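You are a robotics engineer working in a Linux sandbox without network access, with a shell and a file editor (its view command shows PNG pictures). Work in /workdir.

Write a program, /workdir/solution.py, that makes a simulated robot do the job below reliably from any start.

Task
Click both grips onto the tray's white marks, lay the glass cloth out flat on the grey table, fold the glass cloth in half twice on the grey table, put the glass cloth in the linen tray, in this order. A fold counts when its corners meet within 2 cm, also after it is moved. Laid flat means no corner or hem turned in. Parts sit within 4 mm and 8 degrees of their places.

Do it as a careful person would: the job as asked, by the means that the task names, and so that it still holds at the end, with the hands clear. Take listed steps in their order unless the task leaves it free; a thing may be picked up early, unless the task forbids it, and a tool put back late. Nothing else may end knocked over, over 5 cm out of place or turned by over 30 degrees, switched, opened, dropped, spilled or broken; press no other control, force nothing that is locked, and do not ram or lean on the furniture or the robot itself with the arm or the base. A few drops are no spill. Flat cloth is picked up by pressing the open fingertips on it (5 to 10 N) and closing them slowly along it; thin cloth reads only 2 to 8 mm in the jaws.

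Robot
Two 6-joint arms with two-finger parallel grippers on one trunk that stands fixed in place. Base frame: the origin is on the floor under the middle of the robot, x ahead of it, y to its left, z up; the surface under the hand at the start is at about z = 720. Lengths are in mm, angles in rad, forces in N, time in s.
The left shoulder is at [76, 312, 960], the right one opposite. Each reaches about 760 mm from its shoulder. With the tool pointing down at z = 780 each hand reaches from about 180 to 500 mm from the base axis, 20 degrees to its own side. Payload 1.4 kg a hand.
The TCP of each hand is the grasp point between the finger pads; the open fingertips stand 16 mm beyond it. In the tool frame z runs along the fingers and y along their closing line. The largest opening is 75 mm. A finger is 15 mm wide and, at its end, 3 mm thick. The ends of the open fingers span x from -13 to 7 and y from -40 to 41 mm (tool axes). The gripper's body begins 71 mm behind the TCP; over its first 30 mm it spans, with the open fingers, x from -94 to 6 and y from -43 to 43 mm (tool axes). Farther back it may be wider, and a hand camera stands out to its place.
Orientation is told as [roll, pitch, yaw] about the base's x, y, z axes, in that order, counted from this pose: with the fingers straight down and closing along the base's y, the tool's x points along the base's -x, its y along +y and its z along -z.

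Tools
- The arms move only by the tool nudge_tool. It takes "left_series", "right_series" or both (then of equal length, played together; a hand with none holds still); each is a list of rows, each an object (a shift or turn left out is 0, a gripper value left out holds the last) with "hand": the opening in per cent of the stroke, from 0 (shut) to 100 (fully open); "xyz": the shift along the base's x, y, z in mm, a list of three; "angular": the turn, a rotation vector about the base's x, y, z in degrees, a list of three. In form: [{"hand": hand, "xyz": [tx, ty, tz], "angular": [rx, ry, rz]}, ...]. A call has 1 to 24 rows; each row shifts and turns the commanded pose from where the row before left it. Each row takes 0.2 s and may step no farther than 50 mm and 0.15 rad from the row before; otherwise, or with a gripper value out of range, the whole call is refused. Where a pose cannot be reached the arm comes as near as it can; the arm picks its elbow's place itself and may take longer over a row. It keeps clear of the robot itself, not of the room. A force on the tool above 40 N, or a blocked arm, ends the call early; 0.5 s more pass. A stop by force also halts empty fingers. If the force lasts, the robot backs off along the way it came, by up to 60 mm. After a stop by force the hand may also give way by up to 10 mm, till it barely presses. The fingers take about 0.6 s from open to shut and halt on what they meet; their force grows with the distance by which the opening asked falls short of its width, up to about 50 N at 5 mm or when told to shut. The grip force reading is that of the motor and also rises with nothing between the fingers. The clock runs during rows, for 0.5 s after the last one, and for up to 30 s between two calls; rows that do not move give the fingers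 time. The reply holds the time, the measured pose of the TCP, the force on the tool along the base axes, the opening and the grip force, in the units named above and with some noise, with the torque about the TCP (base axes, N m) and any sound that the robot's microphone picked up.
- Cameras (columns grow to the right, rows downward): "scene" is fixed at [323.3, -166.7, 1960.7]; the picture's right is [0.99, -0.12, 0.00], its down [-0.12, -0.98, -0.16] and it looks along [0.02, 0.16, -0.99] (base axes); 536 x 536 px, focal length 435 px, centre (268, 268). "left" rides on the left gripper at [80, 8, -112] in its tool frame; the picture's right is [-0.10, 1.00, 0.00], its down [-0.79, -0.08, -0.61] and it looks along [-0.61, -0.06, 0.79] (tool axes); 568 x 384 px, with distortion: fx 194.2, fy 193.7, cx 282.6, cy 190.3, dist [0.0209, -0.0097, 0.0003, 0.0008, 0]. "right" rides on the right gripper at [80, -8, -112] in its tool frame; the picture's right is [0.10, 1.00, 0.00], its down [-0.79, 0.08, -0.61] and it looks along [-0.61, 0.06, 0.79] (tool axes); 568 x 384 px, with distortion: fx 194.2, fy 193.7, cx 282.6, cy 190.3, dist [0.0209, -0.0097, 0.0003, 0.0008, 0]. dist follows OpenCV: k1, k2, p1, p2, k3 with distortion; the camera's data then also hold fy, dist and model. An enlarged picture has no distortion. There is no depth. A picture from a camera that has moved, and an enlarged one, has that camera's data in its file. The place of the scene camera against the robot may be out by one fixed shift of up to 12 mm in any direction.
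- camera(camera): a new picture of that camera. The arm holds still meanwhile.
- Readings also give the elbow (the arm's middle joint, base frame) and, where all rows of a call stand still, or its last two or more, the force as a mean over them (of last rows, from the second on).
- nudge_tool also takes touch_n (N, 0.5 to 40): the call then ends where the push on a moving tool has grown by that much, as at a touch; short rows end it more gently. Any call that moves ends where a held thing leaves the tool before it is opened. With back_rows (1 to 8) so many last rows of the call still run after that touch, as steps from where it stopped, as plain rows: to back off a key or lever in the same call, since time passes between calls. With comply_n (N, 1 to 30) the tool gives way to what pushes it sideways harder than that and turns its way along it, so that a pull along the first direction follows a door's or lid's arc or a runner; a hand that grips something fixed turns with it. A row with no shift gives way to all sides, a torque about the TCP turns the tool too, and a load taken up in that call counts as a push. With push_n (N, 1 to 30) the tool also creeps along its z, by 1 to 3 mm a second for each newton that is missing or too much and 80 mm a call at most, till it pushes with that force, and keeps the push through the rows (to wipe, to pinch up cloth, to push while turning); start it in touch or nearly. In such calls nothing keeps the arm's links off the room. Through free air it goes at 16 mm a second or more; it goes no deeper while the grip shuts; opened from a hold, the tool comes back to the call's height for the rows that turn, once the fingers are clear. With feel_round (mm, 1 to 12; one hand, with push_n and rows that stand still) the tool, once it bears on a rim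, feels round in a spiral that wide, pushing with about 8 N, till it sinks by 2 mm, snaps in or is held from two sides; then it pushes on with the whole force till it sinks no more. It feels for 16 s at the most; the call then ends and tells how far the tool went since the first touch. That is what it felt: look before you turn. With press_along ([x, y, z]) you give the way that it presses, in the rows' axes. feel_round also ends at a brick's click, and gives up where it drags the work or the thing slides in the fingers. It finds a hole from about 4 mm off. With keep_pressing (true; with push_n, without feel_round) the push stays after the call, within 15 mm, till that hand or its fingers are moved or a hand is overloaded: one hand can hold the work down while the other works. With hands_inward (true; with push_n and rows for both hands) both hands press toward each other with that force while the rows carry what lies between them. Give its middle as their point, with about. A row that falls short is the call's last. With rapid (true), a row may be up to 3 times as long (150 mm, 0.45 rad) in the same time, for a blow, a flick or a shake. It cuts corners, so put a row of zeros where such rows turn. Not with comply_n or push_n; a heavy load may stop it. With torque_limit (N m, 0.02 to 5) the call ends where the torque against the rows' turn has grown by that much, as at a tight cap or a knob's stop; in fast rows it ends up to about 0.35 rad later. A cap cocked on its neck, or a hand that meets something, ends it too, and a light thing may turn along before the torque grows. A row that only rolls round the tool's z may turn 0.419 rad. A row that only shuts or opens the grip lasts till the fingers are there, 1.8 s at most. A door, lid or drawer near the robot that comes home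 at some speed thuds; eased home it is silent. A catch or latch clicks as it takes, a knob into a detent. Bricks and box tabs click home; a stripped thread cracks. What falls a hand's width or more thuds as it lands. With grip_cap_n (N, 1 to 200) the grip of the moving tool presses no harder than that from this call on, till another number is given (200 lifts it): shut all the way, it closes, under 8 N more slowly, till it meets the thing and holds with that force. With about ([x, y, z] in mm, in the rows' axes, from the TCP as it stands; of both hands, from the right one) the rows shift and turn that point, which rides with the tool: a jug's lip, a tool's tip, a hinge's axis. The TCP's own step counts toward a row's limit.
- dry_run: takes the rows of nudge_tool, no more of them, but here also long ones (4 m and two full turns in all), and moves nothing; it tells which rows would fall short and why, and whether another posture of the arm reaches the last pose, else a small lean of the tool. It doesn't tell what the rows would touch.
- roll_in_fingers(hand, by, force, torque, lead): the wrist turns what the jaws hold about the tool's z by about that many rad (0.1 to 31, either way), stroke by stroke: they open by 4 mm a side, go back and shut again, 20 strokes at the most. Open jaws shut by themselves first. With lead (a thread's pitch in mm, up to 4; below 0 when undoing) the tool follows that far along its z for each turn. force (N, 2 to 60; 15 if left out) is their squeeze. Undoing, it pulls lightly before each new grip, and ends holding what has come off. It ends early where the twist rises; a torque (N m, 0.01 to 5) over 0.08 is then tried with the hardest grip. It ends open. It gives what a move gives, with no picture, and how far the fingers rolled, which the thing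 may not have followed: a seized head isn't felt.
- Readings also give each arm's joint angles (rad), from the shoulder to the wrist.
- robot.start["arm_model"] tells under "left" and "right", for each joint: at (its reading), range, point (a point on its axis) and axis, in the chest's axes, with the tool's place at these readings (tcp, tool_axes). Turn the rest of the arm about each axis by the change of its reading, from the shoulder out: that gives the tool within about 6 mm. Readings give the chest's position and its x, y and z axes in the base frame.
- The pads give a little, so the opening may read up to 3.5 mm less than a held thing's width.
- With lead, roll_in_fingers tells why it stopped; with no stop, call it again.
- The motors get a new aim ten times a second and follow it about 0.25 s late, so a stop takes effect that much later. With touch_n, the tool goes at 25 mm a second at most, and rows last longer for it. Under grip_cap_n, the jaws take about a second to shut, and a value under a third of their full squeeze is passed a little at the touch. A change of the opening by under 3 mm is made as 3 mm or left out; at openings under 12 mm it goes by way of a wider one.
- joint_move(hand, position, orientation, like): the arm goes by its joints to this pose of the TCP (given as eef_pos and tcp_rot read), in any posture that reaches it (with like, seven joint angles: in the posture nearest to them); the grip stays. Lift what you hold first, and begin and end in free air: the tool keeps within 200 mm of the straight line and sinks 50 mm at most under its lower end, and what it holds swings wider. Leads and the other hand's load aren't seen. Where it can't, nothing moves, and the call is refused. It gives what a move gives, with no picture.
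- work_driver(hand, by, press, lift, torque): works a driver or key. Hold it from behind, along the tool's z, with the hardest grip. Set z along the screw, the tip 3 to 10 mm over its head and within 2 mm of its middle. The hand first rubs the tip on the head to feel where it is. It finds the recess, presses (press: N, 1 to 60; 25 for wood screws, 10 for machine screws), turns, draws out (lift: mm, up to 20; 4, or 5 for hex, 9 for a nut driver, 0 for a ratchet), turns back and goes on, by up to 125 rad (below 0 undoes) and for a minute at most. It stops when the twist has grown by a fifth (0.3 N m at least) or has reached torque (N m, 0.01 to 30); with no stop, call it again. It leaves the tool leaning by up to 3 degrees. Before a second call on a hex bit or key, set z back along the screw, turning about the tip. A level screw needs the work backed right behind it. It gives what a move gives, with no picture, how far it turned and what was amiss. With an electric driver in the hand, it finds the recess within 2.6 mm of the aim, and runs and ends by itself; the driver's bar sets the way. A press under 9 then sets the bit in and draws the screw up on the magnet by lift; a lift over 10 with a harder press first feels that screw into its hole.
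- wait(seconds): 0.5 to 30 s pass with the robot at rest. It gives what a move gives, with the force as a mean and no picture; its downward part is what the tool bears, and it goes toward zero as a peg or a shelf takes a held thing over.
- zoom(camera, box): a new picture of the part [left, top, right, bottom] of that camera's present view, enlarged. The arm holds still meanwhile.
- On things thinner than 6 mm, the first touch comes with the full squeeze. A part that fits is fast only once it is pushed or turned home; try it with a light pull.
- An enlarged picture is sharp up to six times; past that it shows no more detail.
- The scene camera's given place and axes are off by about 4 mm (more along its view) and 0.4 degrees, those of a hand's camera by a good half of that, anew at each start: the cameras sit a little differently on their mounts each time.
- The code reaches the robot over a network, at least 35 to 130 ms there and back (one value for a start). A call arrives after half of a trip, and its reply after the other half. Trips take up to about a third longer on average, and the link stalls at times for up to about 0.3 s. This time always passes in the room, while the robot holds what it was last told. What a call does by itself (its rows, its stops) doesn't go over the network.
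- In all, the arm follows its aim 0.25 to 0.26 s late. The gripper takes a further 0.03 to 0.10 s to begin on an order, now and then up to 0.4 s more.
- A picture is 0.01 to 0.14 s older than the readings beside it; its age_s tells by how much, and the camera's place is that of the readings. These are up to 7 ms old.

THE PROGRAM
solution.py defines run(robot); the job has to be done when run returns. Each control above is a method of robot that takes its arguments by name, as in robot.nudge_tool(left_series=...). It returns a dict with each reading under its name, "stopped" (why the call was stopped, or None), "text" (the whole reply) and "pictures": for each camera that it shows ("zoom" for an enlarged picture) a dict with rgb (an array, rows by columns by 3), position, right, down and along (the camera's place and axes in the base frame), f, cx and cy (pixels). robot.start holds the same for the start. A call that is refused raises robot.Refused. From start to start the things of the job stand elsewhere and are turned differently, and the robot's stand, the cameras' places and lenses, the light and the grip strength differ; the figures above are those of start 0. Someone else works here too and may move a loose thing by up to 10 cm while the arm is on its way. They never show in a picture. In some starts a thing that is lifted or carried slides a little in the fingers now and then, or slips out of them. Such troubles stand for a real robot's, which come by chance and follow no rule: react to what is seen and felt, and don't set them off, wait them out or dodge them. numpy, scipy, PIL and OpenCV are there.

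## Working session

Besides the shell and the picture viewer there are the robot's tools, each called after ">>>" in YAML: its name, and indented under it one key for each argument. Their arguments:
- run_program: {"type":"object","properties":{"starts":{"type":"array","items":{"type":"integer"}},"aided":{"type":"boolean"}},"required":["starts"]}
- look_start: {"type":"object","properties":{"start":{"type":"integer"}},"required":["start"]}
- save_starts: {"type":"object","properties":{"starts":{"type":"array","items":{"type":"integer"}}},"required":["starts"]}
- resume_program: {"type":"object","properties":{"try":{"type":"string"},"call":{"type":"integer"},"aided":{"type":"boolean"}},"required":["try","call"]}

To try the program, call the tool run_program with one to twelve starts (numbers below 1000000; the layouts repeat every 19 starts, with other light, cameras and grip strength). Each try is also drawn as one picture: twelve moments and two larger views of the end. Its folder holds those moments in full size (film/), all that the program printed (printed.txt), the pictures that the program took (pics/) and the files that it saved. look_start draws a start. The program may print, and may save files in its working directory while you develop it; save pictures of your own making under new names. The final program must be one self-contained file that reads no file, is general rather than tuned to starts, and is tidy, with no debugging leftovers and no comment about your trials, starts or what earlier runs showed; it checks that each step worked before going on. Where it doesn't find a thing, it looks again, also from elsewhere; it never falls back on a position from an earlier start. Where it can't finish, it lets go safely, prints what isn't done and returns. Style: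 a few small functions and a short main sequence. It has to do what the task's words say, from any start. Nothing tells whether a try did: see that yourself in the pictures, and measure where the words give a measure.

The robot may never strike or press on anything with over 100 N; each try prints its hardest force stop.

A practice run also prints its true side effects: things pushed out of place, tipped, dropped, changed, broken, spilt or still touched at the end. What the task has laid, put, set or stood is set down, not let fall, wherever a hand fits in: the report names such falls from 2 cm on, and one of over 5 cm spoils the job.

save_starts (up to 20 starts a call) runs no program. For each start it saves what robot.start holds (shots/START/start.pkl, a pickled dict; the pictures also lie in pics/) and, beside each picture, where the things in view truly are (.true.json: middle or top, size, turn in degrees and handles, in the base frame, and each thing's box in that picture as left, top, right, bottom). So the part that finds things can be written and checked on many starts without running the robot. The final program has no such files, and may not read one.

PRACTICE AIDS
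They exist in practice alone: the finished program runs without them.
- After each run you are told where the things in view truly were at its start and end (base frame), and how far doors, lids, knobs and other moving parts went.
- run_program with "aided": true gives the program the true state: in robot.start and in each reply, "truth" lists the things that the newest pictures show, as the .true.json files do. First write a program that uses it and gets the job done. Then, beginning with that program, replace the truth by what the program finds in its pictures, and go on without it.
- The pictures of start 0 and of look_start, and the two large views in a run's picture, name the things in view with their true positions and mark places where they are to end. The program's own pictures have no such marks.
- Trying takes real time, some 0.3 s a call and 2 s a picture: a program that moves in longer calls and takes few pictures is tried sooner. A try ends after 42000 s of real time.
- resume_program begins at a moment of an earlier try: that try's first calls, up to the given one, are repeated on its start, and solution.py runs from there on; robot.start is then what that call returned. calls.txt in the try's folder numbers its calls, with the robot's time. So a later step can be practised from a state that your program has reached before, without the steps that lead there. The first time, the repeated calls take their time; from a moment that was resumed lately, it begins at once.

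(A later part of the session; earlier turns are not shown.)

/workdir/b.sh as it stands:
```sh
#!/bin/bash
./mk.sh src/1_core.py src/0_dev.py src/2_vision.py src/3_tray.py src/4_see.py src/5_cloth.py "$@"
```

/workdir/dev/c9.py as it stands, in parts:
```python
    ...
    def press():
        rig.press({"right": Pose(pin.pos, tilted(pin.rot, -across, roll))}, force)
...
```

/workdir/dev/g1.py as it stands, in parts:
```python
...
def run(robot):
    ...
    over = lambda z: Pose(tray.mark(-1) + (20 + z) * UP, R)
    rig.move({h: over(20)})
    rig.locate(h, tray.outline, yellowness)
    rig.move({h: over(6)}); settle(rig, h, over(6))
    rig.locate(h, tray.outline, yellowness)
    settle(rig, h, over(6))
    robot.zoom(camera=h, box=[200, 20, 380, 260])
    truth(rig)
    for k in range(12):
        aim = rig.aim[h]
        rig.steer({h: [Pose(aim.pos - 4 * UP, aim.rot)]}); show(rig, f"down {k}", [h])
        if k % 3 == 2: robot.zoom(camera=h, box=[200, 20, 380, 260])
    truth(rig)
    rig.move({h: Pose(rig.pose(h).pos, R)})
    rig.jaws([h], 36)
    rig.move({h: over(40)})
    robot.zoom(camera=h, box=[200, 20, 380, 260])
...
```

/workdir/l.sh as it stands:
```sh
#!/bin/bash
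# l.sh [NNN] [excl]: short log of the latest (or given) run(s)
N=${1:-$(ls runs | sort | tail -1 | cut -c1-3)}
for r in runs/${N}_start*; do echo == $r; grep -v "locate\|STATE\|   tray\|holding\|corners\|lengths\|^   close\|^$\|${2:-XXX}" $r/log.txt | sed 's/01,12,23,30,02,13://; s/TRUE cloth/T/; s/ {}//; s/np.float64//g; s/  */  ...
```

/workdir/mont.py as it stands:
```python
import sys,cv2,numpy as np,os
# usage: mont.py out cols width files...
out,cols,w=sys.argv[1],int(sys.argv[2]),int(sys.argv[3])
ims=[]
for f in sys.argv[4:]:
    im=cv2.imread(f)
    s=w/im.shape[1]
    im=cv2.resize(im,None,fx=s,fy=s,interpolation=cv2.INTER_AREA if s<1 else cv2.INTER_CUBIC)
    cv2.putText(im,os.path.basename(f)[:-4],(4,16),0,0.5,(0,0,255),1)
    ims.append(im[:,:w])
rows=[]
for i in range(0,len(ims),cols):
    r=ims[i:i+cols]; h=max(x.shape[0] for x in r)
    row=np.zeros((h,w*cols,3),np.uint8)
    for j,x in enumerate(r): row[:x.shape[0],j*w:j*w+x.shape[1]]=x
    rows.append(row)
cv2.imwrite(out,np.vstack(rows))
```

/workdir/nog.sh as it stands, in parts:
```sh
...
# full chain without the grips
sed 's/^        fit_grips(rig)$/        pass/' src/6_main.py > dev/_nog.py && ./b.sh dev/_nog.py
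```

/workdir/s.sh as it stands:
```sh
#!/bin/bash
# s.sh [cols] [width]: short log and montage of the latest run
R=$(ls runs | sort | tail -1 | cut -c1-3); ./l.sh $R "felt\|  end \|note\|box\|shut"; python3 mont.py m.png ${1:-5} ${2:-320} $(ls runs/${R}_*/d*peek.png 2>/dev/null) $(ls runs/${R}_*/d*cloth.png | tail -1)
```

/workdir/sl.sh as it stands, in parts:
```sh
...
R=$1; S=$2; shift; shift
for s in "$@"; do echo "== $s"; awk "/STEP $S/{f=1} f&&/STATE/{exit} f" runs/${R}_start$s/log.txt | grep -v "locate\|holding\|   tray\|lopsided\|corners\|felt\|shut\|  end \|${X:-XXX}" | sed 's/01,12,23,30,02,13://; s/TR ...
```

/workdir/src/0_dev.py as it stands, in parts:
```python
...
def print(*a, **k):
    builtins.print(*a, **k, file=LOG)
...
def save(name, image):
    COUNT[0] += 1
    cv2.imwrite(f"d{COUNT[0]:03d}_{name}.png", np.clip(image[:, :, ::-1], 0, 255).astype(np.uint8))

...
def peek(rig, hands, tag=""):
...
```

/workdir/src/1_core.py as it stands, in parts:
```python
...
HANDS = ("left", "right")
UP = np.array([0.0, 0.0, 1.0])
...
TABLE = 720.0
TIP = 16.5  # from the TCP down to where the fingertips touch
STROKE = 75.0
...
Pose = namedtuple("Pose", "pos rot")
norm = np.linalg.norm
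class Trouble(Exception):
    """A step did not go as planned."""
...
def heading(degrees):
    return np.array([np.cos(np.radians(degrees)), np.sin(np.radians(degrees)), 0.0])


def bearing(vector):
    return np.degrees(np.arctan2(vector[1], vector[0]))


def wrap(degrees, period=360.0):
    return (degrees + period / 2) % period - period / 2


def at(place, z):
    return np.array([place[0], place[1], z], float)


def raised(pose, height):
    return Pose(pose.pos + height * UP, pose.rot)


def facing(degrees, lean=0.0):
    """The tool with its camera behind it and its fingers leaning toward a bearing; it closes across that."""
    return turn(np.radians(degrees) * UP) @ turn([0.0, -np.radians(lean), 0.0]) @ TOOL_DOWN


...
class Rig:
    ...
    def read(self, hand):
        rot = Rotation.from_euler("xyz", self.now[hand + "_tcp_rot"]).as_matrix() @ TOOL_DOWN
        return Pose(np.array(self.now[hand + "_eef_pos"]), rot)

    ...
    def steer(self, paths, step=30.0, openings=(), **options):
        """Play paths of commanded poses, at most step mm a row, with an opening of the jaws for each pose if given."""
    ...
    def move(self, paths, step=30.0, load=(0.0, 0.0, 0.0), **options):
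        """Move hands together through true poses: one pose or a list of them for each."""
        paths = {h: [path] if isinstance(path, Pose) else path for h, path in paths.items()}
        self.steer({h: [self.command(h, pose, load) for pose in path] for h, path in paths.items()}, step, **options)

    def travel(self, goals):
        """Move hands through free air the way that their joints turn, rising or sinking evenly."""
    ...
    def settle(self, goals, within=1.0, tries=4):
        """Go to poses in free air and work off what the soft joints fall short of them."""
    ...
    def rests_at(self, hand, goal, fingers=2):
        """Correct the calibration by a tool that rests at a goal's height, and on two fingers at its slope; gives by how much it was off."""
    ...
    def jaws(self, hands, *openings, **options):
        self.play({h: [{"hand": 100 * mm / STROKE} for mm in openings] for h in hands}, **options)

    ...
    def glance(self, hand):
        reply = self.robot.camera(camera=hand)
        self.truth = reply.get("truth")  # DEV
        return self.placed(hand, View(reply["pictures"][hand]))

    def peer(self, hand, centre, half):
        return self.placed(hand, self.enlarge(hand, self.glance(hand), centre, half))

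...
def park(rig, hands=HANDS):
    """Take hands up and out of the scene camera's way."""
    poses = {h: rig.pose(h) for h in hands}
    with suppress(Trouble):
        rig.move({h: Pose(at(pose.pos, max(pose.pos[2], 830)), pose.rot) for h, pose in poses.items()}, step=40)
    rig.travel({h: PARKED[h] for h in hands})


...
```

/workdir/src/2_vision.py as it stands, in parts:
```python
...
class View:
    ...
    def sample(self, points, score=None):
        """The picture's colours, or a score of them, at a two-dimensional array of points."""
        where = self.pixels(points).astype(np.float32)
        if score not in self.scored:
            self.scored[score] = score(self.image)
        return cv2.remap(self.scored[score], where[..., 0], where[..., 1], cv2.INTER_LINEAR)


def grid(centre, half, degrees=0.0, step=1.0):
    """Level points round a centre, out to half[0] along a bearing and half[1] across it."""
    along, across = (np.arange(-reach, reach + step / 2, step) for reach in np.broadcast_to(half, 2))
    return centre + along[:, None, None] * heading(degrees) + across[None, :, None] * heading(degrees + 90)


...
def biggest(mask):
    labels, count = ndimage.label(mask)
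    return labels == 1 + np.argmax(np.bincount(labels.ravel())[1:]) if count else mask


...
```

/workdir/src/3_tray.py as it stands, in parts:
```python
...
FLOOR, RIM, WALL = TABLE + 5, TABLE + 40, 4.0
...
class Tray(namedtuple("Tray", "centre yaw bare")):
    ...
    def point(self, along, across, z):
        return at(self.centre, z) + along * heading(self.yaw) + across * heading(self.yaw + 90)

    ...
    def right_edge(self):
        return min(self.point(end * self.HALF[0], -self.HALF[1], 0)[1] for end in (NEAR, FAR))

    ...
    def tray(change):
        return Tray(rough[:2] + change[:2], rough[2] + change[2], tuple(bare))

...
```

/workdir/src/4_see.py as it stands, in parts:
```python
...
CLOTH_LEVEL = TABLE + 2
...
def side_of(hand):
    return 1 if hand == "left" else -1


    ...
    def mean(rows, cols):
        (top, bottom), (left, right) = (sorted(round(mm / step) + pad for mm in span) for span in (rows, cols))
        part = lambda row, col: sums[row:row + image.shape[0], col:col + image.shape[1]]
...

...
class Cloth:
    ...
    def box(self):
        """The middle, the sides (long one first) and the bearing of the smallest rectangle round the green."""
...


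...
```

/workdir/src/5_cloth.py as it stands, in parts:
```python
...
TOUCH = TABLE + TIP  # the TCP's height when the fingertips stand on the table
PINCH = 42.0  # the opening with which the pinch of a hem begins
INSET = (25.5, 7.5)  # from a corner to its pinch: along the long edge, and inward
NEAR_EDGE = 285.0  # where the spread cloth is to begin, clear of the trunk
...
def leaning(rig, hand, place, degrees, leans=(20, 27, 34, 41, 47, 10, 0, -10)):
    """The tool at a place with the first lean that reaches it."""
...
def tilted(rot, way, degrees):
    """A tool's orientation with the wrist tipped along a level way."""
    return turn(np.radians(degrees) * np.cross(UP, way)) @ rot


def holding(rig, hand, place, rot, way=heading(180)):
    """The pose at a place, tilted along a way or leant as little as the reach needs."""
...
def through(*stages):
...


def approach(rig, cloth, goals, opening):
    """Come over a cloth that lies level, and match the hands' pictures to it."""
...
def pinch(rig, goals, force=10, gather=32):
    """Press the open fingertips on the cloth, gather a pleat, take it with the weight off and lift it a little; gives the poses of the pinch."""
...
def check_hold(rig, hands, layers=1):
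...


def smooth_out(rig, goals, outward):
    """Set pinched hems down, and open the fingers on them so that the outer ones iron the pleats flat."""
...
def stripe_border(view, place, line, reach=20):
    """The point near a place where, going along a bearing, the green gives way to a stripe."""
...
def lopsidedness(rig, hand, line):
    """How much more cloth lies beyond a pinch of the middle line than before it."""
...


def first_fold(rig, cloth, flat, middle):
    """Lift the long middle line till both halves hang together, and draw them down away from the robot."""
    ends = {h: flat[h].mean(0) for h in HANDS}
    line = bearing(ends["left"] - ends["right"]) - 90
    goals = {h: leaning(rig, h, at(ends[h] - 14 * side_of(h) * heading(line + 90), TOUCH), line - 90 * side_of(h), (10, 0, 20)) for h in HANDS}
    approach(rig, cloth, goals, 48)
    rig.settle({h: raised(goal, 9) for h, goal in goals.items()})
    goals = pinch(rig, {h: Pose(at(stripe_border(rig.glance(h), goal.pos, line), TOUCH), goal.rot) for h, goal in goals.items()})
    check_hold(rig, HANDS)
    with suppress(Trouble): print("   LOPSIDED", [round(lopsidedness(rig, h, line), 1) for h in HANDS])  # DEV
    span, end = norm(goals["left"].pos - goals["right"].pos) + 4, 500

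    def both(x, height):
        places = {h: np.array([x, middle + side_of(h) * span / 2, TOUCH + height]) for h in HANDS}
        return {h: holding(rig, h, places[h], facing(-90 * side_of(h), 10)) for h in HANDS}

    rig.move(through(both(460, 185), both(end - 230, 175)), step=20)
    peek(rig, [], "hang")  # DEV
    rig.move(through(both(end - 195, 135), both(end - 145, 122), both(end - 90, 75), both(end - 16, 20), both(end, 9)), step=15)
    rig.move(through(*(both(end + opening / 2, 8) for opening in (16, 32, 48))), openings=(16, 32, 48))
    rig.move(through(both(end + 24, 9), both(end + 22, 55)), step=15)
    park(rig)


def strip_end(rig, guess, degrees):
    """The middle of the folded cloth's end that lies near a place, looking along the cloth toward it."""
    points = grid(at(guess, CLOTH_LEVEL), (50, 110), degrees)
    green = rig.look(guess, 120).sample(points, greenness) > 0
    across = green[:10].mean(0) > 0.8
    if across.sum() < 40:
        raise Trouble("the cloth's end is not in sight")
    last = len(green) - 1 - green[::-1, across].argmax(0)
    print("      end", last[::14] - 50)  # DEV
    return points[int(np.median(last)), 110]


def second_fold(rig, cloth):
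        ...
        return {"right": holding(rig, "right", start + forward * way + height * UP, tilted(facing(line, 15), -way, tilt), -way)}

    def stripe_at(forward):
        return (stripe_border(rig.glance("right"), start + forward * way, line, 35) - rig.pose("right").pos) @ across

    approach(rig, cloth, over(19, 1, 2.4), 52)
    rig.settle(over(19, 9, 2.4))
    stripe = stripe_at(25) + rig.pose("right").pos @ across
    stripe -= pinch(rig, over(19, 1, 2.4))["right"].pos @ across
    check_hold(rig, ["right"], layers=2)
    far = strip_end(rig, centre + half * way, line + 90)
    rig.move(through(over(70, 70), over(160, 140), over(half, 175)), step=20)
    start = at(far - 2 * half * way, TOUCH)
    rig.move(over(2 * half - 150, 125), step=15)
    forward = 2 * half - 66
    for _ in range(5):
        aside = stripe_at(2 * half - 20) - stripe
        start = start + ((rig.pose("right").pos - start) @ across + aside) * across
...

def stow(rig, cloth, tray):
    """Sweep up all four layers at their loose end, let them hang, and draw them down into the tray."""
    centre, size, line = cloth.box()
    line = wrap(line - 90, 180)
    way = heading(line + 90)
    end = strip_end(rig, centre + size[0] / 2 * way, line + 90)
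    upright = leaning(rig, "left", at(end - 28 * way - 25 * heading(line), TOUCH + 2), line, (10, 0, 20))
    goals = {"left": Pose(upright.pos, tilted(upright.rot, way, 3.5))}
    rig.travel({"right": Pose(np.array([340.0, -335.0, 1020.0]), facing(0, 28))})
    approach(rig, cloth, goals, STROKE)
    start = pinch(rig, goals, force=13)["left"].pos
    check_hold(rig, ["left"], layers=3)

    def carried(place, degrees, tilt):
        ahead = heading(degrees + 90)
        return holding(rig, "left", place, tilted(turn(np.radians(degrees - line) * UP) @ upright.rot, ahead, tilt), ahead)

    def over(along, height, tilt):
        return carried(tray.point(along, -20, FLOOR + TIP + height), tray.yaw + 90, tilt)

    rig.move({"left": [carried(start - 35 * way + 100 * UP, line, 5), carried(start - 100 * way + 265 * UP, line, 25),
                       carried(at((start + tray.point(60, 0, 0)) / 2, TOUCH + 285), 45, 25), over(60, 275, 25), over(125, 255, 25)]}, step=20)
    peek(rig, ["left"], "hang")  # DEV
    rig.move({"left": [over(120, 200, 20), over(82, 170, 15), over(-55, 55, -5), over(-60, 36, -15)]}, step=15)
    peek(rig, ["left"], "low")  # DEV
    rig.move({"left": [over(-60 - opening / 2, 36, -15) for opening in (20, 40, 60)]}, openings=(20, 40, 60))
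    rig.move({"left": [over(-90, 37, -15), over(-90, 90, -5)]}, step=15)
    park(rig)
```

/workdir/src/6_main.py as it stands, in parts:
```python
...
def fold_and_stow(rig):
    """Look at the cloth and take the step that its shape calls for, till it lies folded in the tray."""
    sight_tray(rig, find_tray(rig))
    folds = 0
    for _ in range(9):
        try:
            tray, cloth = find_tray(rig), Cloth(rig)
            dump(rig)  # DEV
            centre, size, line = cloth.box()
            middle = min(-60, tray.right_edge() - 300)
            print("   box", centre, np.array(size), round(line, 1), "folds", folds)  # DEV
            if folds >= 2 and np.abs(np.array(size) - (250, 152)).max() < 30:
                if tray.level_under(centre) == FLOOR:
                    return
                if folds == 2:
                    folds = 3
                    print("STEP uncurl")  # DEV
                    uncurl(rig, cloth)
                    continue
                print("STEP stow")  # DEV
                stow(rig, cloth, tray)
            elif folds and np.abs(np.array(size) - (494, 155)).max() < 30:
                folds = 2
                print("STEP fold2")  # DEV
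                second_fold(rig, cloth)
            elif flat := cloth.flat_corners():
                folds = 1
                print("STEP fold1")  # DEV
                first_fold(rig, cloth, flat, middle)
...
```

```bash
cd /workdir && ./s.sh 4 380; grep "note\|holding" runs/147_*/log.txt | cut -c1-150
```

```text
== runs/147_start41
 rests [-1.8 0. ] [-5.2, -2.8, 20.4]
t: 465.5
left_eef_pos: [468.3, 24.2, 743.7]
left_tcp_rot: [-0.761, -0.101, -0.058]
left_contact_force: [0.6, 0.8, 5.0]
left_mean force: [1.08, 0.88, 4.89]
left_ft_torque: [0.05, 0.1, -0.04]
left_grip_width: 44.2
left_grip_force: 0.1
left_joint angles: [0.349, 1.052, 0.0, 1.414, 0.319, 0.878, 0.382]
left_elbow: [293.9, 215.0, 1090.9]
right_eef_pos: [417.5, -6.4, 741.5]
right_tcp_rot: [-0.075, -0.68
 push_n w 54.4 grip 1.0 [-3.9, -4.5, 24.0] 0.12 [ 1.3 4.7 -0.6] None
 mouth 7.6 -2.5 wide 18.5 high 13.0
 rests [ 7.8 -0. ] [-4.9, -4.3, 31.1]
 one row w 55.4 grip 2.0 [-2.2, -3.4, 30.1] 0.12 [ 7.3 8. -1.1] None
 mouth 3.0 6.0 wide 18.0 high 13.0
 rests [ 2.2 -0. ] [-3.3, -3.9, 34.3]
 66 64.6 0.8
 70 69.4 0.0
 61 61.1 0.1
 65 65.0 0.0
 56 55.4 2.2
 60 60.2 0.0
 52 50.6 3.3
 saw w 50.6 grip 3.3 [-1.8, -2.2, 30.0] 0.31 [12.3 15.1 0.3] None
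 mouth -11.0 14.0 wide 22.0 high 18.0
 T [[342, 11, 723], [345, 8, 721], [350, 4, 726], [349, 7, 724]] 0.26 749.0 [ 4.7 8.1 3.7 8.1 11. 5.1]
```

View /workdir/m.png

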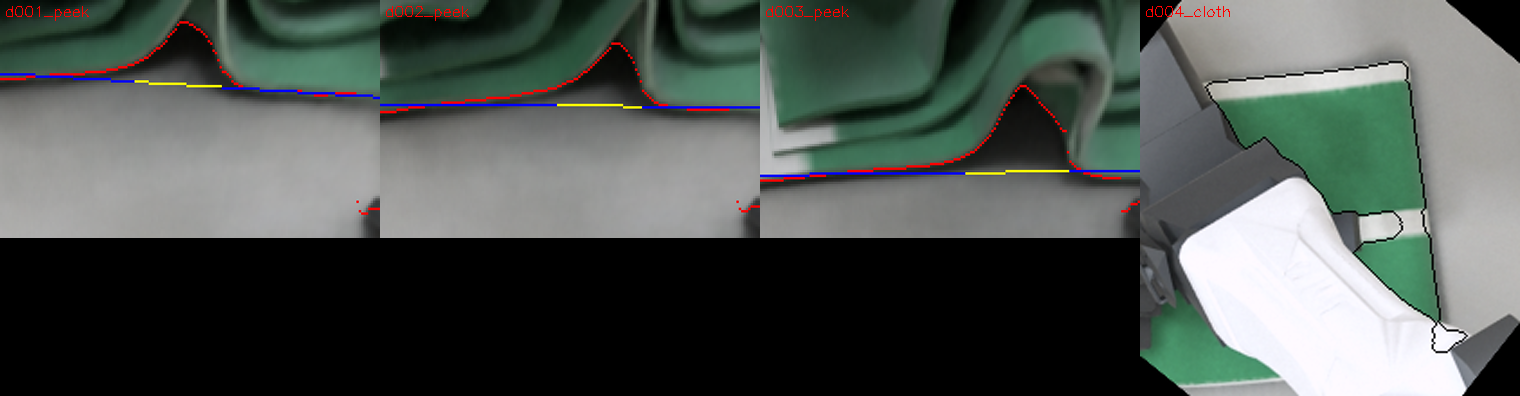

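```bash
cd /workdir; for s in 40 42 43 44 46 47; do echo == $s; awk '/STEP fold1/{f=1} /STEP fold2|STEP spread/{f=0} f' runs/110_start$s/log.txt | grep -v "locate\|holding\|STATE\|tray\|corners" | sed 's/np.float64//g; s/array//g; s/  */ /g; s/01,12,23,30,02,13://' | cut -c1-190 | head -19; done
```

```text
== 40
STEP fold1
 felt [((1.6), (0.24)), ((0.2), (-0.78))] [15.1, 16.2] [([ 0.1, -1.5, -0.1]), ([ 1.6, -0.1, 0. ])]
 felt [((0.4), (0.06)), ((-0.1), (-0.68))] [14.7, 17.2] [([ 0.7, 0.8, -0.1]), ([ 2.2, -0.2, 0.1])]
 felt [((0.2), (-0.06)), ((-0.3), (-0.54))] [16.1, 16.0] [([-0.1, 0.2, -0. ]), ([2.3, 0.1, 0.2])]
 felt [((-0.1), (-0.01)), ((-0.3), (-0.41))] [15.7, 16.2] [([-0. , 0.1, 0. ]), ([1.6, 0. , 0.1])]
 peek pressed [[450, 67, 737], [452, -391, 737]] c0 [285 91 721] 0-3 [-14 482 0] 1-2 [ 6 488 1] 0-1 [-334 8 -1] 3-2 [-314 14 0]
 peek gathered [[451, 66, 738], [452, -391, 737]] c0 [301 103 721] 0-3 [ 17 487 0] 1-2 [ 8 496 0] 0-1 [-303 16 0] 3-2 [-312 25 0]
 shut [([ 0.6, -1.5, 3.6]), ([-1.7, 0.1, 3.1])]
 peek pinched [2.1, 0.0] [[448, 67, 754], [445, -386, 747]] c0 [304 105 721] 0-3 [ 28 482 0] 1-2 [ 8 496 0] 0-1 [-295 17 0] 3-2 [-315 31 0]
Looking again: the fingers do not hold the cloth.
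 TRUE cloth [[303, 104, 721], [599, 87, 721], [592, -407, 721], [276, -377, 721]] 0.93 742.0  [296.5 494. 317.4 481.8 587.1 565.4] {}
 box [ 451.6 -156. 722. ] [492.7 318.6] 86.0 folds 1
 flat? [486.5 322.6 492.1 293.1] [586.5 569.3] 0.937
== 42
STEP fold1
 felt [((3.3), (0.65)), ((-0.8), (-0.4))] [14.4, 14.3] [([ 1.2, -1.2, -0.3]), ([ 0.5, -0.1, 0.1])]
 felt [((0.4), (0.24)), ((-0.2), (0.09))] [15.3, 14.8] [([-0.2, -2.2, -0. ]), ([-0.4, 0.6, 0. ])]
 peek pressed [[445, 76, 736], [448, -375, 737]] c0 [278 82 721] 0-3 [ -9 487 0] 1-2 [-24 473 0] 0-1 [-313 13 0] 3-2 [-328 -1 0]
 peek gathered [[448, 76, 737], [448, -376, 737]] c0 [298 88 721] 0-3 [ -2 497 0] 1-2 [-20 478 0] 0-1 [-282 19 0] 3-2 [-300 0 0]
 shut [([3.2, 0.5, 3.2]), ([-0.9, -0.3, 2.4])]
 peek pinched [2.2, 2.2] [[443, 79, 754], [445, -374, 755]] c0 [290 85 721] 0-3 [ -6 491 0] 1-2 [-19 477 0] 0-1 [-283 15 0] 3-2 [-296 1 0]
 lopsided left 66.5 -53.0
 lopsided right 62.8 -52.7
 LOPSIDED [(-0.5), (-4.0)]
 peek hang [] c0 [267 81 738] 0-3 [ -8 492 -11] 1-2 [ -8 486 0] 0-1 [ -3 9 -10] 3-2 [-3 3 1]
 TRUE cloth [[345, 77, 733], [363, 65, 729], [351, -416, 721], [343, -415, 722]] 0.5 737.0  [ 22. 481.2 8.1 492.1 493.2 480.5] {}
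 box [ 425.5 -153.7 722. ] [494. 154.3] 89.4 folds 1
== 43
STEP fold1
 felt [((1.7), (0.77)), ((2.1), (-0.22))] [16.2, 11.8] [([ 2.3, -1.2, -0.1]), ([-0.5, 1.4, -0.2])]
 felt [((0.0), (0.32)), ((0.4), (0.06))] [15.2, 12.7] [([ 1.3, -0.5, 0. ]), ([ 0.1, 0.1, -0.1])]
 peek pressed [[452, 25, 737], [460, -426, 736]] c0 [285 50 721] 0-3 [-20 487 0] 1-2 [-16 486 1] 0-1 [-332 -7 -1] 3-2 [-328 -8 0]
 peek gathered [[456, 24, 737], [464, -425, 737]] c0 [304 55 721] 0-3 [-18 496 0] 1-2 [-15 495 0] 0-1 [-303 -6 0] 3-2 [-300 -7 0]
 shut [([ 3.8, -0.3, 3.1]), ([ 1.8, -0.4, 3.4])]
 peek pinched [2.2, 2.2] [[453, 27, 754], [461, -425, 756]] c0 [306 54 721] 0-3 [-15 494 0] 1-2 [-13 495 0] 0-1 [-296 -8 0] 3-2 [-294 -7 0]
 lopsided left 66.3 -51.0
 lopsided right 66.5 -51.8
 LOPSIDED [(1.3), (0.7)]
 peek hang [] c0 [269 45 741] 0-3 [-16 490 -3] 1-2 [ 3 490 -1] 0-1 [-21 3 -1] 3-2 [-2 3 1]
 TRUE cloth [[349, 42, 721], [358, 44, 721], [362, -451, 721], [356, -449, 721]] 0.51 735.0  [ 9.2 495. 6.3 491. 493.2 493. ] {}
 box [ 433.6 -215.6 722. ] [490.1 157.9] -89.6 folds 1
== 44
STEP fold1
 felt [((-0.2), (0.29)), ((0.1), (-0.19))] [15.0, 13.8] [([-0.2, -1.2, 0. ]), ([ 0.9, -1. , 0. ])]
 peek pressed [[451, 169, 737], [453, -291, 737]] c0 [287 181 721] 0-3 [ 1 491 0] 1-2 [ -1 492 0] 0-1 [-332 3 0] 3-2 [-334 4 0]
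 peek gathered [[451, 168, 737], [453, -292, 737]] c0 [301 184 721] 0-3 [ 0 497 0] 1-2 [ 0 496 0] 0-1 [-303 5 0] 3-2 [-303 4 0]
 shut [([ 0.6, -0.3, 2. ]), ([1.1, 0.1, 2.1])]
 peek pinched [2.2, 2.2] [[448, 170, 752], [453, -292, 757]] c0 [300 181 721] 0-3 [ -5 495 0] 1-2 [ -4 495 0] 0-1 [-296 0 0] 3-2 [-295 0 0]
 lopsided left 64.2 -51.5
 lopsided right 64.0 -51.7
 LOPSIDED [(-1.3), (-1.8)]
 peek hang [] c0 [272 181 737] 0-3 [ -6 490 -6] 1-2 [ 5 484 -3] 0-1 [-21 6 -4] 3-2 [-10 0 -1]
 TRUE cloth [[345, 181, 721], [354, 179, 721], [355, -317, 721], [348, -314, 722]] 0.52 735.0  [ 9.2 496. 7.7 495. 498.1 493. ] {}
 box [433.3 -62. 722. ] [495.2 159.5] -89.5 folds 1
== 46
STEP fold1
 felt [((0.4), (0.04)), ((2.2), (-0.49))] [14.0, 11.0] [([-0.7, -0.9, -0. ]), ([ 0.6, -0.8, -0.2])]
 felt [((-0.2), (0.0)), ((0.2), (0.0))] [14.3, 11.9] [([-0.2, -0.9, 0. ]), ([ 0. , -0.5, -0. ])]
 peek pressed [[441, 52, 737], [455, -398, 736]] c0 [285 50 721] 0-3 [-14 469 -1] 1-2 [-16 487 1] 0-1 [-330 -21 -1] 3-2 [-332 -3 1]
 peek gathered [[439, 52, 737], [459, -399, 736]] c0 [299 76 722] 0-3 [ 8 490 1] 1-2 [-24 495 0] 0-1 [-298 0 1] 3-2 [-330 5 0]
 shut [([ 0.6, -0.9, 3.1]), ([ 2.3, -1.6, 2.6])]
 peek pinched [2.2, 0.0] [[440, 53, 755], [454, -399, 758]] c0 [300 77 721] 0-3 [ 17 487 0] 1-2 [-24 494 0] 0-1 [-293 2 0] 3-2 [-334 9 0]
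Looking again: the fingers do not hold the cloth.
 TRUE cloth [[300, 77, 722], [595, 75, 721], [617, -419, 721], [283, -410, 721]] 0.95 741.0  [295. 494.5 334.1 487.3 588.6 576.7] {}
 box [ 455.5 -162.5 722. ] [490.9 321.6] 89.1 folds 1
 flat? [486.5 332.4 491.8 294.1] [588.1 572.9] 0.943
== 47
STEP fold1
 felt [((-0.6), (0.69)), ((5.1), (-0.76))] [14.9, 11.6] [([ 0.5, -1.7, 0.1]), ([ 0.4, -0.1, -0.5])]
 felt [((-0.3), (0.44)), ((0.8), (-0.16))] [14.2, 13.8] [([ 1.3, -1.2, 0.1]), ([-0.1, -0.9, -0.2])]
 peek pressed [[444, 43, 737], [439, -414, 736]] c0 [280 77 721] 0-3 [ -2 490 0] 1-2 [ 0 484 1] 0-1 [-329 13 -1] 3-2 [-327 7 0]
 peek gathered [[447, 42, 737], [443, -414, 737]] c0 [297 80 721] 0-3 [ 3 495 0] 1-2 [ 1 495 0] 0-1 [-301 11 0] 3-2 [-303 11 0]
 shut [([1.6, 0.1, 2.9]), ([1.7, 0.3, 3.3])]
 peek pinched [2.8, 2.1] [[442, 44, 754], [439, -413, 757]] c0 [294 79 721] 0-3 [ 0 494 0] 1-2 [ 5 495 0] 0-1 [-297 9 0] 3-2 [-292 10 0]
 lopsided left 67.8 -48.8
 lopsided right 69.0 -52.8
 LOPSIDED [(5.0), (2.2)]
 peek hang [] c0 [250 40 739] 0-3 [-31 489 -4] 1-2 [ -1 489 -1] 0-1 [-37 6 -2] 3-2 [-7 6 1]
 TRUE cloth [[345, 39, 721], [379, 1, 721], [358, -459, 721], [354, -454, 722]] 0.51 735.0  [ 51. 460.5 6.5 493.1 498.2 455.7] {}
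 box [ 432.4 -220.6 722. ] [500.1 160.5] -89.6 folds 1
```

```bash
cd /workdir && cp -r src src_old8 && python3 - <<'E'
s=open('src/5_cloth.py').read()
a=s.index("def first_fold"); b=s.index("def strip_end")
s=s[:a]+'''def take_middle(rig, hand, goal, line):
    """Pinch up the long middle line at one of its ends."""
    for _ in range(3):
        rig.jaws([hand], MIDDLE_PINCH)
        rig.settle({hand: raised(goal, 9)})
        goal = Pose(at(stripe_border(rig.glance(hand), goal.pos, line), TOUCH), goal.rot)
        held = pinch(rig, {hand: goal}, force=14)
        if 1.2 < rig.width(hand) < 3.3 and abs(lopsidedness(rig, hand, line)) < 10:
            return held[hand]
        print("   RETRY middle", hand, rig.width(hand))  # DEV
        smooth_out(rig, held, {hand: np.zeros(3)})
    raise Trouble("the cloth's middle would not be pinched")


def first_fold(rig, cloth, flat, middle):
    """Lift the long middle line till both halves hang together, and draw them down away from the robot."""
    ends = {h: flat[h].mean(0) for h in HANDS}
    line = bearing(ends["left"] - ends["right"]) - 90
    goals = {h: leaning(rig, h, at(ends[h] - 14 * side_of(h) * heading(line + 90), TOUCH), line - 90 * side_of(h), (10, 0, 20)) for h in HANDS}
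    approach(rig, cloth, goals, MIDDLE_PINCH)
    goals = {h: take_middle(rig, h, goal, line) for h, goal in goals.items()}
    span, end = norm(goals["left"].pos - goals["right"].pos) + 4, 500

    def both(x, height):
        places = {h: np.array([x, middle + side_of(h) * span / 2, TOUCH + height]) for h in HANDS}
        return {h: holding(rig, h, places[h], facing(-90 * side_of(h), 10)) for h in HANDS}

    rig.move(through(both(460, 185), both(end - 238, 175)), step=20)
    check_hold(rig, HANDS)
    peek(rig, [], "hang")  # DEV
    rig.move(through(*(both(end - short, height) for short, height in ((232, 166), (155, 138), (105, 108), (58, 62), (14, 18), (0, 9)))), step=15)
    rig.move(through(*(both(end + opening / 2, 8) for opening in (16, 32, 48))), openings=(16, 32, 48))
    rig.move(through(both(end + 24, 9), both(end + 22, 55)), step=15)
    park(rig)


'''+s[b:]
s=s.replace('''INSET = (25.5''','''MIDDLE_PINCH = 48.0  # and that of the middle line
INSET = (25.5''')
s=s.replace('''    stripe -= pinch(rig, over(19, 1, 2.4))["right"].pos @ across
''','''    stripe += 8 - pinch(rig, over(19, 1, 2.4))["right"].pos @ across  # the pinch draws the corners in a little
''')
s=s[:s.index("def stow")]+'''ASIDE = Pose(np.array([340.0, -335.0, 1020.0]), facing(0, 28))  # where the right hand leaves room for the left one


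def slide(rig, cloth, target):
    """Push the packet to a place under the fingertips, and turn it square to the robot."""
    centre, _, line = cloth.box()
    start = holding(rig, "right", at(centre, TOUCH + 4), facing(wrap(line - 90, 180) + 45, 10))
    approach(rig, cloth, {"right": start}, 20)
    rig.settle({"right": raised(start, 8)}, within=2, tries=2)
    rig.move({"right": raised(start, 1)}, step=8)
    rig.press({"right": start}, 6)
    rig.move({"right": holding(rig, "right", at(target, TOUCH + 4), facing(45, 10))}, step=15, load=6 * UP)
    rig.move({"right": [raised(rig.pose("right"), height) for height in (0, 45)]}, step=12)
    park(rig, ["right"])


def find_mouth(view, place, line):
    """Where the table shows under the bottom layer's edge: the middle of that gap, its width and its height."""
    points = grid(at(place, TABLE), (25, 40), line - 90, 0.5)
    light = ndimage.uniform_filter(view.sample(points, lightness), (1, 3))
    cloth = (view.sample(points, greenness) > 0) | (light > 1.2 * np.minimum.accumulate(light) + 6)
    cloth[-1] = True
    depths, columns = ndimage.median_filter(cloth.argmax(0) / 2, 5), np.arange(points.shape[1])
    flat = np.abs(depths - np.percentile(depths, 30)) < 4
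    for _ in range(4):
        edge = np.polyval(np.polyfit(columns[flat], depths[flat], 1), columns)
        flat = np.abs(depths - edge) < 1.5 * np.median(np.abs(depths - edge)) + 0.3
    gap = biggest(depths - edge > 3.5)
    middle = int(columns[gap].mean()) if gap.any() else len(columns) // 2
    im = view.sample(points); im[(2 * depths).astype(int), columns] = (255, 0, 0); im[np.clip(2 * edge, 0, 100).astype(int), columns] = np.where(gap[:, None], (255, 255, 0), (0, 0, 255)); save("peek", cv2.resize(im[::-1], None, fx=2, fy=2, interpolation=cv2.INTER_NEAREST))  # DEV
    print("      mouth", round(edge[middle] - 25, 1), middle / 2 - 40, "wide", gap.sum() / 2, "high", round((depths - edge).max(), 1))  # DEV
    return points[0, middle] + edge[middle] * heading(line - 90), gap.sum() / 2, (depths - edge).max()


def raise_arch(rig, cloth, end, line):
    """Gather all four layers into an arch behind their loose end, while the left camera watches; gives the arch's mouth."""
    across, roll = heading(line), 2.0
    pin = Pose(at(end - 32 * heading(line + 90) - 8 * across, TOUCH + 4), facing(line + 90, 38))
    approach(rig, cloth, {"right": pin}, STROKE)
    for _ in range(4):
        rig.settle({"right": raised(pin, 10)}, within=2)
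        rig.move({"right": raised(pin, 1)}, step=8)
        rig.press({"right": Pose(pin.pos, tilted(pin.rot, -across, roll))}, 14)
        rig.rests_at("right", pin, fingers=1)
        before = rig.pose("right").pos
        rig.jolted.add("right")
        for openings in ((70, 65, 60, 56), (51,)):
            with suppress(Trouble):
                rig.jaws(["right"], *openings, push_n=25, press_along=[0, 0, -1], keep_pressing=True)
            mouth, width, height = find_mouth(rig.peer("left", end, 45), end, line)
            print("   arch w", rig.width("right"), "roll", round(roll, 1), rig.now["right_contact_force"], rig.now["right_ft_torque"][1], (rig.pose("right").pos - before).round(1))  # DEV
            if width > 15 and height > 10:
                return mouth
        roll += 0.22 * (rig.pose("right").pos - before) @ across  # the hand drifts toward the finger that bears more
        leave_arch(rig, line)
    raise Trouble("the packet's end would not rise")


def leave_arch(rig, line):
    """Open the right hand on the arch, which irons it, and lift that hand."""
    with suppress(Trouble):
        rig.jaws(["right"], 63, 69, STROKE)
    pose = rig.pose("right")
    rig.steer({"right": [raised(rig.aim["right"], 20), raised(rig.aim["right"], 30)]}, step=10)
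    rig.travel({"right": Pose(pose.pos - 25 * heading(line + 90) + 45 * UP, pose.rot)})


def take_packet(rig, cloth):
    """Put a finger of the left hand under the arched loose end, and take all four layers by their faces; gives the packet's bearing."""
    centre, size, line = cloth.box()
    line = wrap(line - 90, 180)
    way, rot = heading(line + 90), tilted(facing(line), heading(line + 90), 45)
    end = strip_end(rig, centre + size[0] / 2 * way, line + 90)

    def wedge(place, height=0.0, opening=44.0):
        return {"left": Pose(at(place, TABLE + height) - TIP * rot[:, 2] - (opening / 2 + 3) * rot[:, 1], rot)}

    watch = end + 50 * heading(line) + 25 * way
    approach(rig, cloth, wedge(watch), 44)
    rig.settle(wedge(watch, 8), within=2, tries=2)
    rig.press(wedge(watch), 4)
    rig.rests_at("left", wedge(watch)["left"], fingers=1)
    mouth = raise_arch(rig, cloth, end, line)
    rig.move(wedge(watch, 8), step=10)
    rig.settle(wedge(mouth + 8 * way, 4))
    rig.press(wedge(mouth + 8 * way), 3)
    rig.move(wedge(mouth - 18 * way), step=8, load=2 * UP + 2 * way)
    peek(rig, ["left"], f"in {(rig.pose('left').pos - wedge(mouth - 18 * way)['left'].pos).round(1)}")  # DEV
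    with suppress(Trouble):
        rig.move(through(*(wedge(mouth - 16 * way, *stage) for stage in ((4, 33), (7, 21), (9, 10)))), openings=(33, 21, 10))
    rig.jaws(["left"], 0)
    leave_arch(rig, line)
    rig.travel({"right": ASIDE})
    peek(rig, ["left"], f"alone {rig.width('left')}")  # DEV
    if not 3.5 < rig.width("left") < 5.5:
        rig.jaws(["left"], 25)
        rig.move(wedge(mouth + 25 * way, 12, 25), step=12)
        raise Trouble("the fingers do not hold all four layers")
    return line


def stow(rig, cloth, tray):
    """Let the packet hang from its loose end, and draw it down into the tray."""
    line = take_packet(rig, cloth)
    start, way = rig.pose("left").pos, heading(line + 90)

    def carried(place, degrees, tilt=-15):  # with the wrist tipped back, the corners cannot fold under
        ahead = heading(degrees + 90)
        return holding(rig, "left", place, tilted(facing(degrees), ahead, tilt), ahead)

    def over(along, height, tilt=-15):
        return carried(tray.point(along, 10, FLOOR + TIP + height), tray.yaw - 90, tilt)

    rig.move({"left": [carried(start - 10 * way + 35 * UP, line, 10), carried(start - 40 * way + 110 * UP, line),
                       carried(at(start - 50 * way, TOUCH + 200), line - 25), carried(at(start - 50 * way, TOUCH + 285), line - 60),
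                       carried(at((start + tray.point(-80, 0, 0)) / 2, TOUCH + 300), tray.yaw - 90), over(-90, 295), over(-122, 265)]}, step=20)
    peek(rig, ["left"], "hang")  # DEV
    check_hold(rig, ["left"], layers=2)
    rig.move({"left": [over(-120, 220), over(-80, 185), over(38, 85), over(82, 40), over(97, 22, -10)]}, step=14)
    peek(rig, ["left"], "low")  # DEV
    rig.move({"left": [over(97 + opening / 2, 22, -10) for opening in (14, 26)]}, openings=(14, 26))
    rig.move({"left": [over(112, 45), over(112, 90)]}, step=15)
    park(rig)
'''
open('src/5_cloth.py','w').write(s)
s=open('src/6_main.py').read()
s=s.replace('''                print("STEP stow")  # DEV
''','''                target = at((410, tray.right_edge() - 300), CLOTH_LEVEL)
                if norm(centre - target) > 25 or abs(wrap(line - 90, 180)) > 10:
                    print("STEP slide")  # DEV
                    slide(rig, cloth, target)
                    continue
                print("STEP stow")  # DEV
''').replace("range(9)","range(12)")
open('src/6_main.py','w').write(s)
E
cat nog.sh; cat st.py; ./nog.sh
```

```text
#!/bin/bash
# full chain without the grips
sed 's/^        fit_grips(rig)$/        pass/' src/6_main.py > dev/_nog.py && ./b.sh dev/_nog.py
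#!/usr/bin/env python3
# st.py NNN... : one line per step of each try
import sys, glob, re, numpy as np
for n in sys.argv[1:]:
    for d in sorted(glob.glob(f"runs/{n}_start*"), key=lambda d: int(d.split("start")[1])):
        out, step, extra, t = [], "grips", [], ""
        for l in open(d + "/log.txt"):
            if l.startswith("STEP"): step = l.split()[1]; extra = []
            elif "peek pinched" in l: extra.append("w" + re.search(r"\[(.*?)\]", l).group(1).replace(", ", "/"))
            elif "LOPSIDED" in l: extra.append("lop" + "/".join(re.findall(r"-?\d+\.\d", l.replace("float64", ""))))
            elif l.startswith("Looking again"): extra.append("!" + l[15:60].strip())
            elif l.startswith("STATE"): t = l.split()[1]
            elif "TRUE cloth" in l and step:
                c = np.array(eval(l[l.index("[["):l.index("]]") + 2])); op = float(l[l.index("]]") + 2:].split()[0]); top = float(l[l.index("]]") + 2:].split()[1])
                D = lambda i, j: np.linalg.norm(c[i] - c[j])
                if step == "spread": r = f"{op} h{top - 720:.0f}"
                elif step == "fold1": r = f"{(c[0] - c[1]).tolist()}{(c[3] - c[2]).tolist()} {D(0,1):.0f}/{D(3,2):.0f}".replace(" ", "", 4)
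                elif step == "grips": r = ""
                else: r = f"{(c[0] - c[3]).tolist()}{(c[1] - c[2]).tolist()} {D(0,3):.0f}/{D(1,2):.0f}|{D(0,1):.0f}/{D(3,2):.0f}|{D(0,2):.0f}/{D(1,3):.0f}".replace(" ", "", 4)
                out.append(" ".join([step, *extra, r]).strip()); step = None
        if step: out.append(" ".join([step, *extra, "?"]))
        print(d[5:], "t", t, " ; ".join(out))
built
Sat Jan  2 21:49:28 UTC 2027
```

>>> run_program:
  starts: [48,49,50,51,52,53,54,55]
  aided: true

```text
start 48: the program ran to its end; ended at 577 s after 528 calls; force stops 2, the hardest at 44 N; side effects: none; picture: runs/148_start48/film.png
truly, at the start (base frame, mm): linen tray middle [401.0, 353.0, 740.0], turned -92.0 degrees; tray grip middle [352.0, 375.0, 736.0], turned -92.0 degrees; tray grip middle [450.0, 331.0, 736.0], turned -92.0 degrees; glass cloth middle [439.0, -168.0, 738.0], its own corners [[384.0, -54.0, 721.0], [526.0, -78.0, 721.0], [432.0, -200.0, 743.0], [275.0, -260.0, 722.0]], 30% lying open; grey table top [547.0, 39.0, 720.0], turned -90.0 degrees; linen tray top [401.0, 353.0, 725.0], turned -2.0 degrees
truly, at the end (base frame, mm): linen tray middle [401.0, 353.0, 740.0], turned -92.0 degrees; tray grip middle [352.0, 375.0, 736.0], turned -92.0 degrees; tray grip middle [450.0, 331.0, 736.0], turned -92.0 degrees; glass cloth middle [405.0, -155.0, 727.0], its own corners [[327.0, -31.0, 722.0], [325.0, -38.0, 721.0], [346.0, -42.0, 731.0], [334.0, -34.0, 729.0]], 24% lying open; grey table top [547.0, 39.0, 720.0], turned -90.0 degrees; linen tray top [401.0, 353.0, 725.0], turned -2.0 degrees
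FAILED the cloth is not folded in the tray

start 49: the program ran to its end; ended at 570 s after 529 calls; force stops 1, the hardest at 48 N; side effects: none; picture: runs/148_start49/film.png
truly, at the start (base frame, mm): linen tray middle [392.0, 298.0, 740.0], turned -86.0 degrees; tray grip middle [341.0, 314.0, 736.0], turned -86.0 degrees; tray grip middle [443.0, 281.0, 736.0], turned -86.0 degrees; glass cloth middle [439.0, -218.0, 738.0], its own corners [[384.0, -104.0, 721.0], [526.0, -128.0, 721.0], [432.0, -250.0, 743.0], [275.0, -310.0, 722.0]], 30% lying open; grey table top [547.0, -11.0, 720.0], turned -90.0 degrees; linen tray top [392.0, 298.0, 725.0], turned 4.0 degrees
truly, at the end (base frame, mm): linen tray middle [392.0, 298.0, 740.0], turned -86.0 degrees; tray grip middle [341.0, 314.0, 736.0], turned -86.0 degrees; tray grip middle [443.0, 281.0, 736.0], turned -86.0 degrees; glass cloth middle [390.0, -139.0, 723.0], its own corners [[298.0, -29.0, 723.0], [300.0, -29.0, 721.0], [299.0, -33.0, 729.0], [296.0, -31.0, 725.0]], 26% lying open; grey table top [547.0, -11.0, 720.0], turned -90.0 degrees; linen tray top [392.0, 298.0, 725.0], turned 4.0 degrees
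FAILED the cloth is not folded in the tray

start 50: the program ran to its end; ended at 361 s after 334 calls; force stops 0; side effects: none; picture: runs/148_start50/film.png
truly, at the start (base frame, mm): linen tray middle [499.0, 259.0, 740.0], turned -95.0 degrees; tray grip middle [451.0, 283.0, 736.0], turned -95.0 degrees; tray grip middle [547.0, 234.0, 736.0], turned -95.0 degrees; glass cloth middle [539.0, -268.0, 738.0], its own corners [[484.0, -154.0, 721.0], [626.0, -178.0, 721.0], [532.0, -300.0, 743.0], [375.0, -360.0, 722.0]], 30% lying open; grey table top [647.0, -61.0, 720.0], turned -90.0 degrees; linen tray top [499.0, 259.0, 725.0], turned -5.0 degrees
truly, at the end (base frame, mm): linen tray middle [499.0, 259.0, 740.0], turned -95.0 degrees; tray grip middle [557.0, 232.0, 732.0], turned -88.0 degrees; glass cloth middle [510.0, 278.0, 737.0], its own corners [[643.0, 336.0, 728.0], [579.0, 262.0, 726.0], [626.0, 336.0, 729.0], [628.0, 327.0, 736.0]], 24% lying open; grey table top [647.0, -61.0, 720.0], turned -90.0 degrees; linen tray top [499.0, 259.0, 725.0], turned -5.0 degrees

start 51: the program ran to its end; ended at 396 s after 353 calls; force stops 0; side effects: none; picture: runs/148_start51/film.png
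truly, at the start (base frame, mm): linen tray middle [394.0, 358.0, 740.0], turned -94.0 degrees; tray grip middle [346.0, 382.0, 736.0], turned -94.0 degrees; tray grip middle [443.0, 335.0, 736.0], turned -94.0 degrees; glass cloth middle [439.0, -168.0, 738.0], its own corners [[384.0, -54.0, 721.0], [526.0, -78.0, 721.0], [432.0, -200.0, 743.0], [275.0, -260.0, 722.0]], 30% lying open; grey table top [547.0, 39.0, 720.0], turned -90.0 degrees; linen tray top [394.0, 358.0, 725.0], turned -4.0 degrees
truly, at the end (base frame, mm): linen tray middle [394.0, 358.0, 740.0], turned -94.0 degrees; tray grip middle [346.0, 382.0, 736.0], turned -94.0 degrees; tray grip middle [443.0, 335.0, 736.0], turned -94.0 degrees; glass cloth middle [419.0, -7.0, 735.0], its own corners [[356.0, 99.0, 732.0], [427.0, 0.0, 726.0], [345.0, 61.0, 721.0], [348.0, 64.0, 730.0]], 16% lying open; grey table top [547.0, 39.0, 720.0], turned -90.0 degrees; linen tray top [394.0, 358.0, 725.0], turned -4.0 degrees
FAILED the cloth is not folded in the tray

start 52: the program ran to its end; ended at 464 s after 474 calls; force stops 2, the hardest at 52 N; side effects: none; picture: runs/148_start52/film.png
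truly, at the start (base frame, mm): linen tray middle [449.0, 234.0, 740.0], turned -84.0 degrees; tray grip middle [398.0, 249.0, 736.0], turned -84.0 degrees; tray grip middle [501.0, 220.0, 736.0], turned -84.0 degrees; glass cloth middle [489.0, -268.0, 738.0], its own corners [[434.0, -154.0, 721.0], [576.0, -178.0, 721.0], [482.0, -300.0, 743.0], [325.0, -360.0, 722.0]], 30% lying open; grey table top [597.0, -61.0, 720.0], turned -90.0 degrees; linen tray top [449.0, 234.0, 725.0], turned 6.0 degrees
truly, at the end (base frame, mm): linen tray middle [449.0, 234.0, 740.0], turned -84.0 degrees; tray grip middle [398.0, 249.0, 736.0], turned -84.0 degrees; tray grip middle [501.0, 220.0, 736.0], turned -84.0 degrees; glass cloth middle [400.0, -141.0, 727.0], its own corners [[317.0, -66.0, 732.0], [377.0, -61.0, 721.0], [331.0, -154.0, 728.0], [327.0, -146.0, 731.0]], 21% lying open; grey table top [597.0, -61.0, 720.0], turned -90.0 degrees; linen tray top [449.0, 234.0, 725.0], turned 6.0 degrees
FAILED the cloth is not folded in the tray

start 53: the program ran to its end; ended at 394 s after 368 calls; force stops 0; side effects: none; picture: runs/148_start53/film.png
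truly, at the start (base frame, mm): linen tray middle [442.0, 255.0, 740.0], turned -89.0 degrees; tray grip middle [392.0, 273.0, 736.0], turned -89.0 degrees; tray grip middle [493.0, 236.0, 736.0], turned -89.0 degrees; glass cloth middle [489.0, -268.0, 738.0], its own corners [[434.0, -154.0, 721.0], [576.0, -178.0, 721.0], [482.0, -300.0, 743.0], [325.0, -360.0, 722.0]], 30% lying open; grey table top [597.0, -61.0, 720.0], turned -90.0 degrees; linen tray top [442.0, 255.0, 725.0], turned 1.0 degrees
truly, at the end (base frame, mm): linen tray middle [442.0, 255.0, 740.0], turned -89.0 degrees; glass cloth middle [456.0, 261.0, 735.0], its own corners [[573.0, 337.0, 726.0], [537.0, 329.0, 726.0], [563.0, 347.0, 730.0], [562.0, 347.0, 726.0]], 25% lying open; grey table top [597.0, -61.0, 720.0], turned -90.0 degrees; linen tray top [442.0, 255.0, 725.0], turned 1.0 degrees

start 54: the program ran to its end; ended at 237 s after 255 calls; force stops 0; side effects: none; picture: runs/148_start54/film.png
truly, at the start (base frame, mm): linen tray middle [400.0, 364.0, 740.0], turned -94.0 degrees; tray grip middle [352.0, 388.0, 736.0], turned -94.0 degrees; tray grip middle [448.0, 340.0, 736.0], turned -94.0 degrees; glass cloth middle [439.0, -168.0, 738.0], its own corners [[384.0, -54.0, 721.0], [526.0, -78.0, 721.0], [432.0, -200.0, 743.0], [275.0, -260.0, 722.0]], 30% lying open; grey table top [547.0, 39.0, 720.0], turned -90.0 degrees; linen tray top [400.0, 364.0, 725.0], turned -4.0 degrees
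truly, at the end (base frame, mm): linen tray middle [400.0, 364.0, 740.0], turned -94.0 degrees; tray grip middle [352.0, 388.0, 736.0], turned -94.0 degrees; tray grip middle [448.0, 340.0, 736.0], turned -94.0 degrees; glass cloth middle [429.0, -68.0, 722.0], its own corners [[298.0, 195.0, 721.0], [589.0, 168.0, 721.0], [577.0, -325.0, 722.0], [244.0, -297.0, 724.0]], 96% lying open; grey table top [547.0, 39.0, 720.0], turned -90.0 degrees; linen tray top [400.0, 364.0, 725.0], turned -4.0 degrees
FAILED the cloth is not folded in the tray

start 55: the program ran to its end; ended at 366 s after 341 calls; force stops 0; side effects: none; picture: runs/148_start55/film.png
truly, at the start (base frame, mm): linen tray middle [397.0, 372.0, 740.0], turned -91.0 degrees; tray grip middle [348.0, 393.0, 736.0], turned -91.0 degrees; tray grip middle [447.0, 351.0, 736.0], turned -91.0 degrees; glass cloth middle [439.0, -168.0, 738.0], its own corners [[384.0, -54.0, 721.0], [526.0, -78.0, 721.0], [432.0, -200.0, 743.0], [275.0, -260.0, 722.0]], 30% lying open; grey table top [547.0, 39.0, 720.0], turned -90.0 degrees; linen tray top [397.0, 372.0, 725.0], turned -1.0 degrees
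truly, at the end (base frame, mm): linen tray middle [397.0, 372.0, 740.0], turned -91.0 degrees; tray grip middle [348.0, 393.0, 736.0], turned -91.0 degrees; tray grip middle [447.0, 351.0, 736.0], turned -91.0 degrees; glass cloth middle [390.0, -42.0, 723.0], its own corners [[294.0, 64.0, 722.0], [300.0, 62.0, 721.0], [303.0, 63.0, 728.0], [290.0, 64.0, 724.0]], 26% lying open; grey table top [547.0, 39.0, 720.0], turned -90.0 degrees; linen tray top [397.0, 372.0, 725.0], turned -1.0 degrees
FAILED a place is out of reach
```

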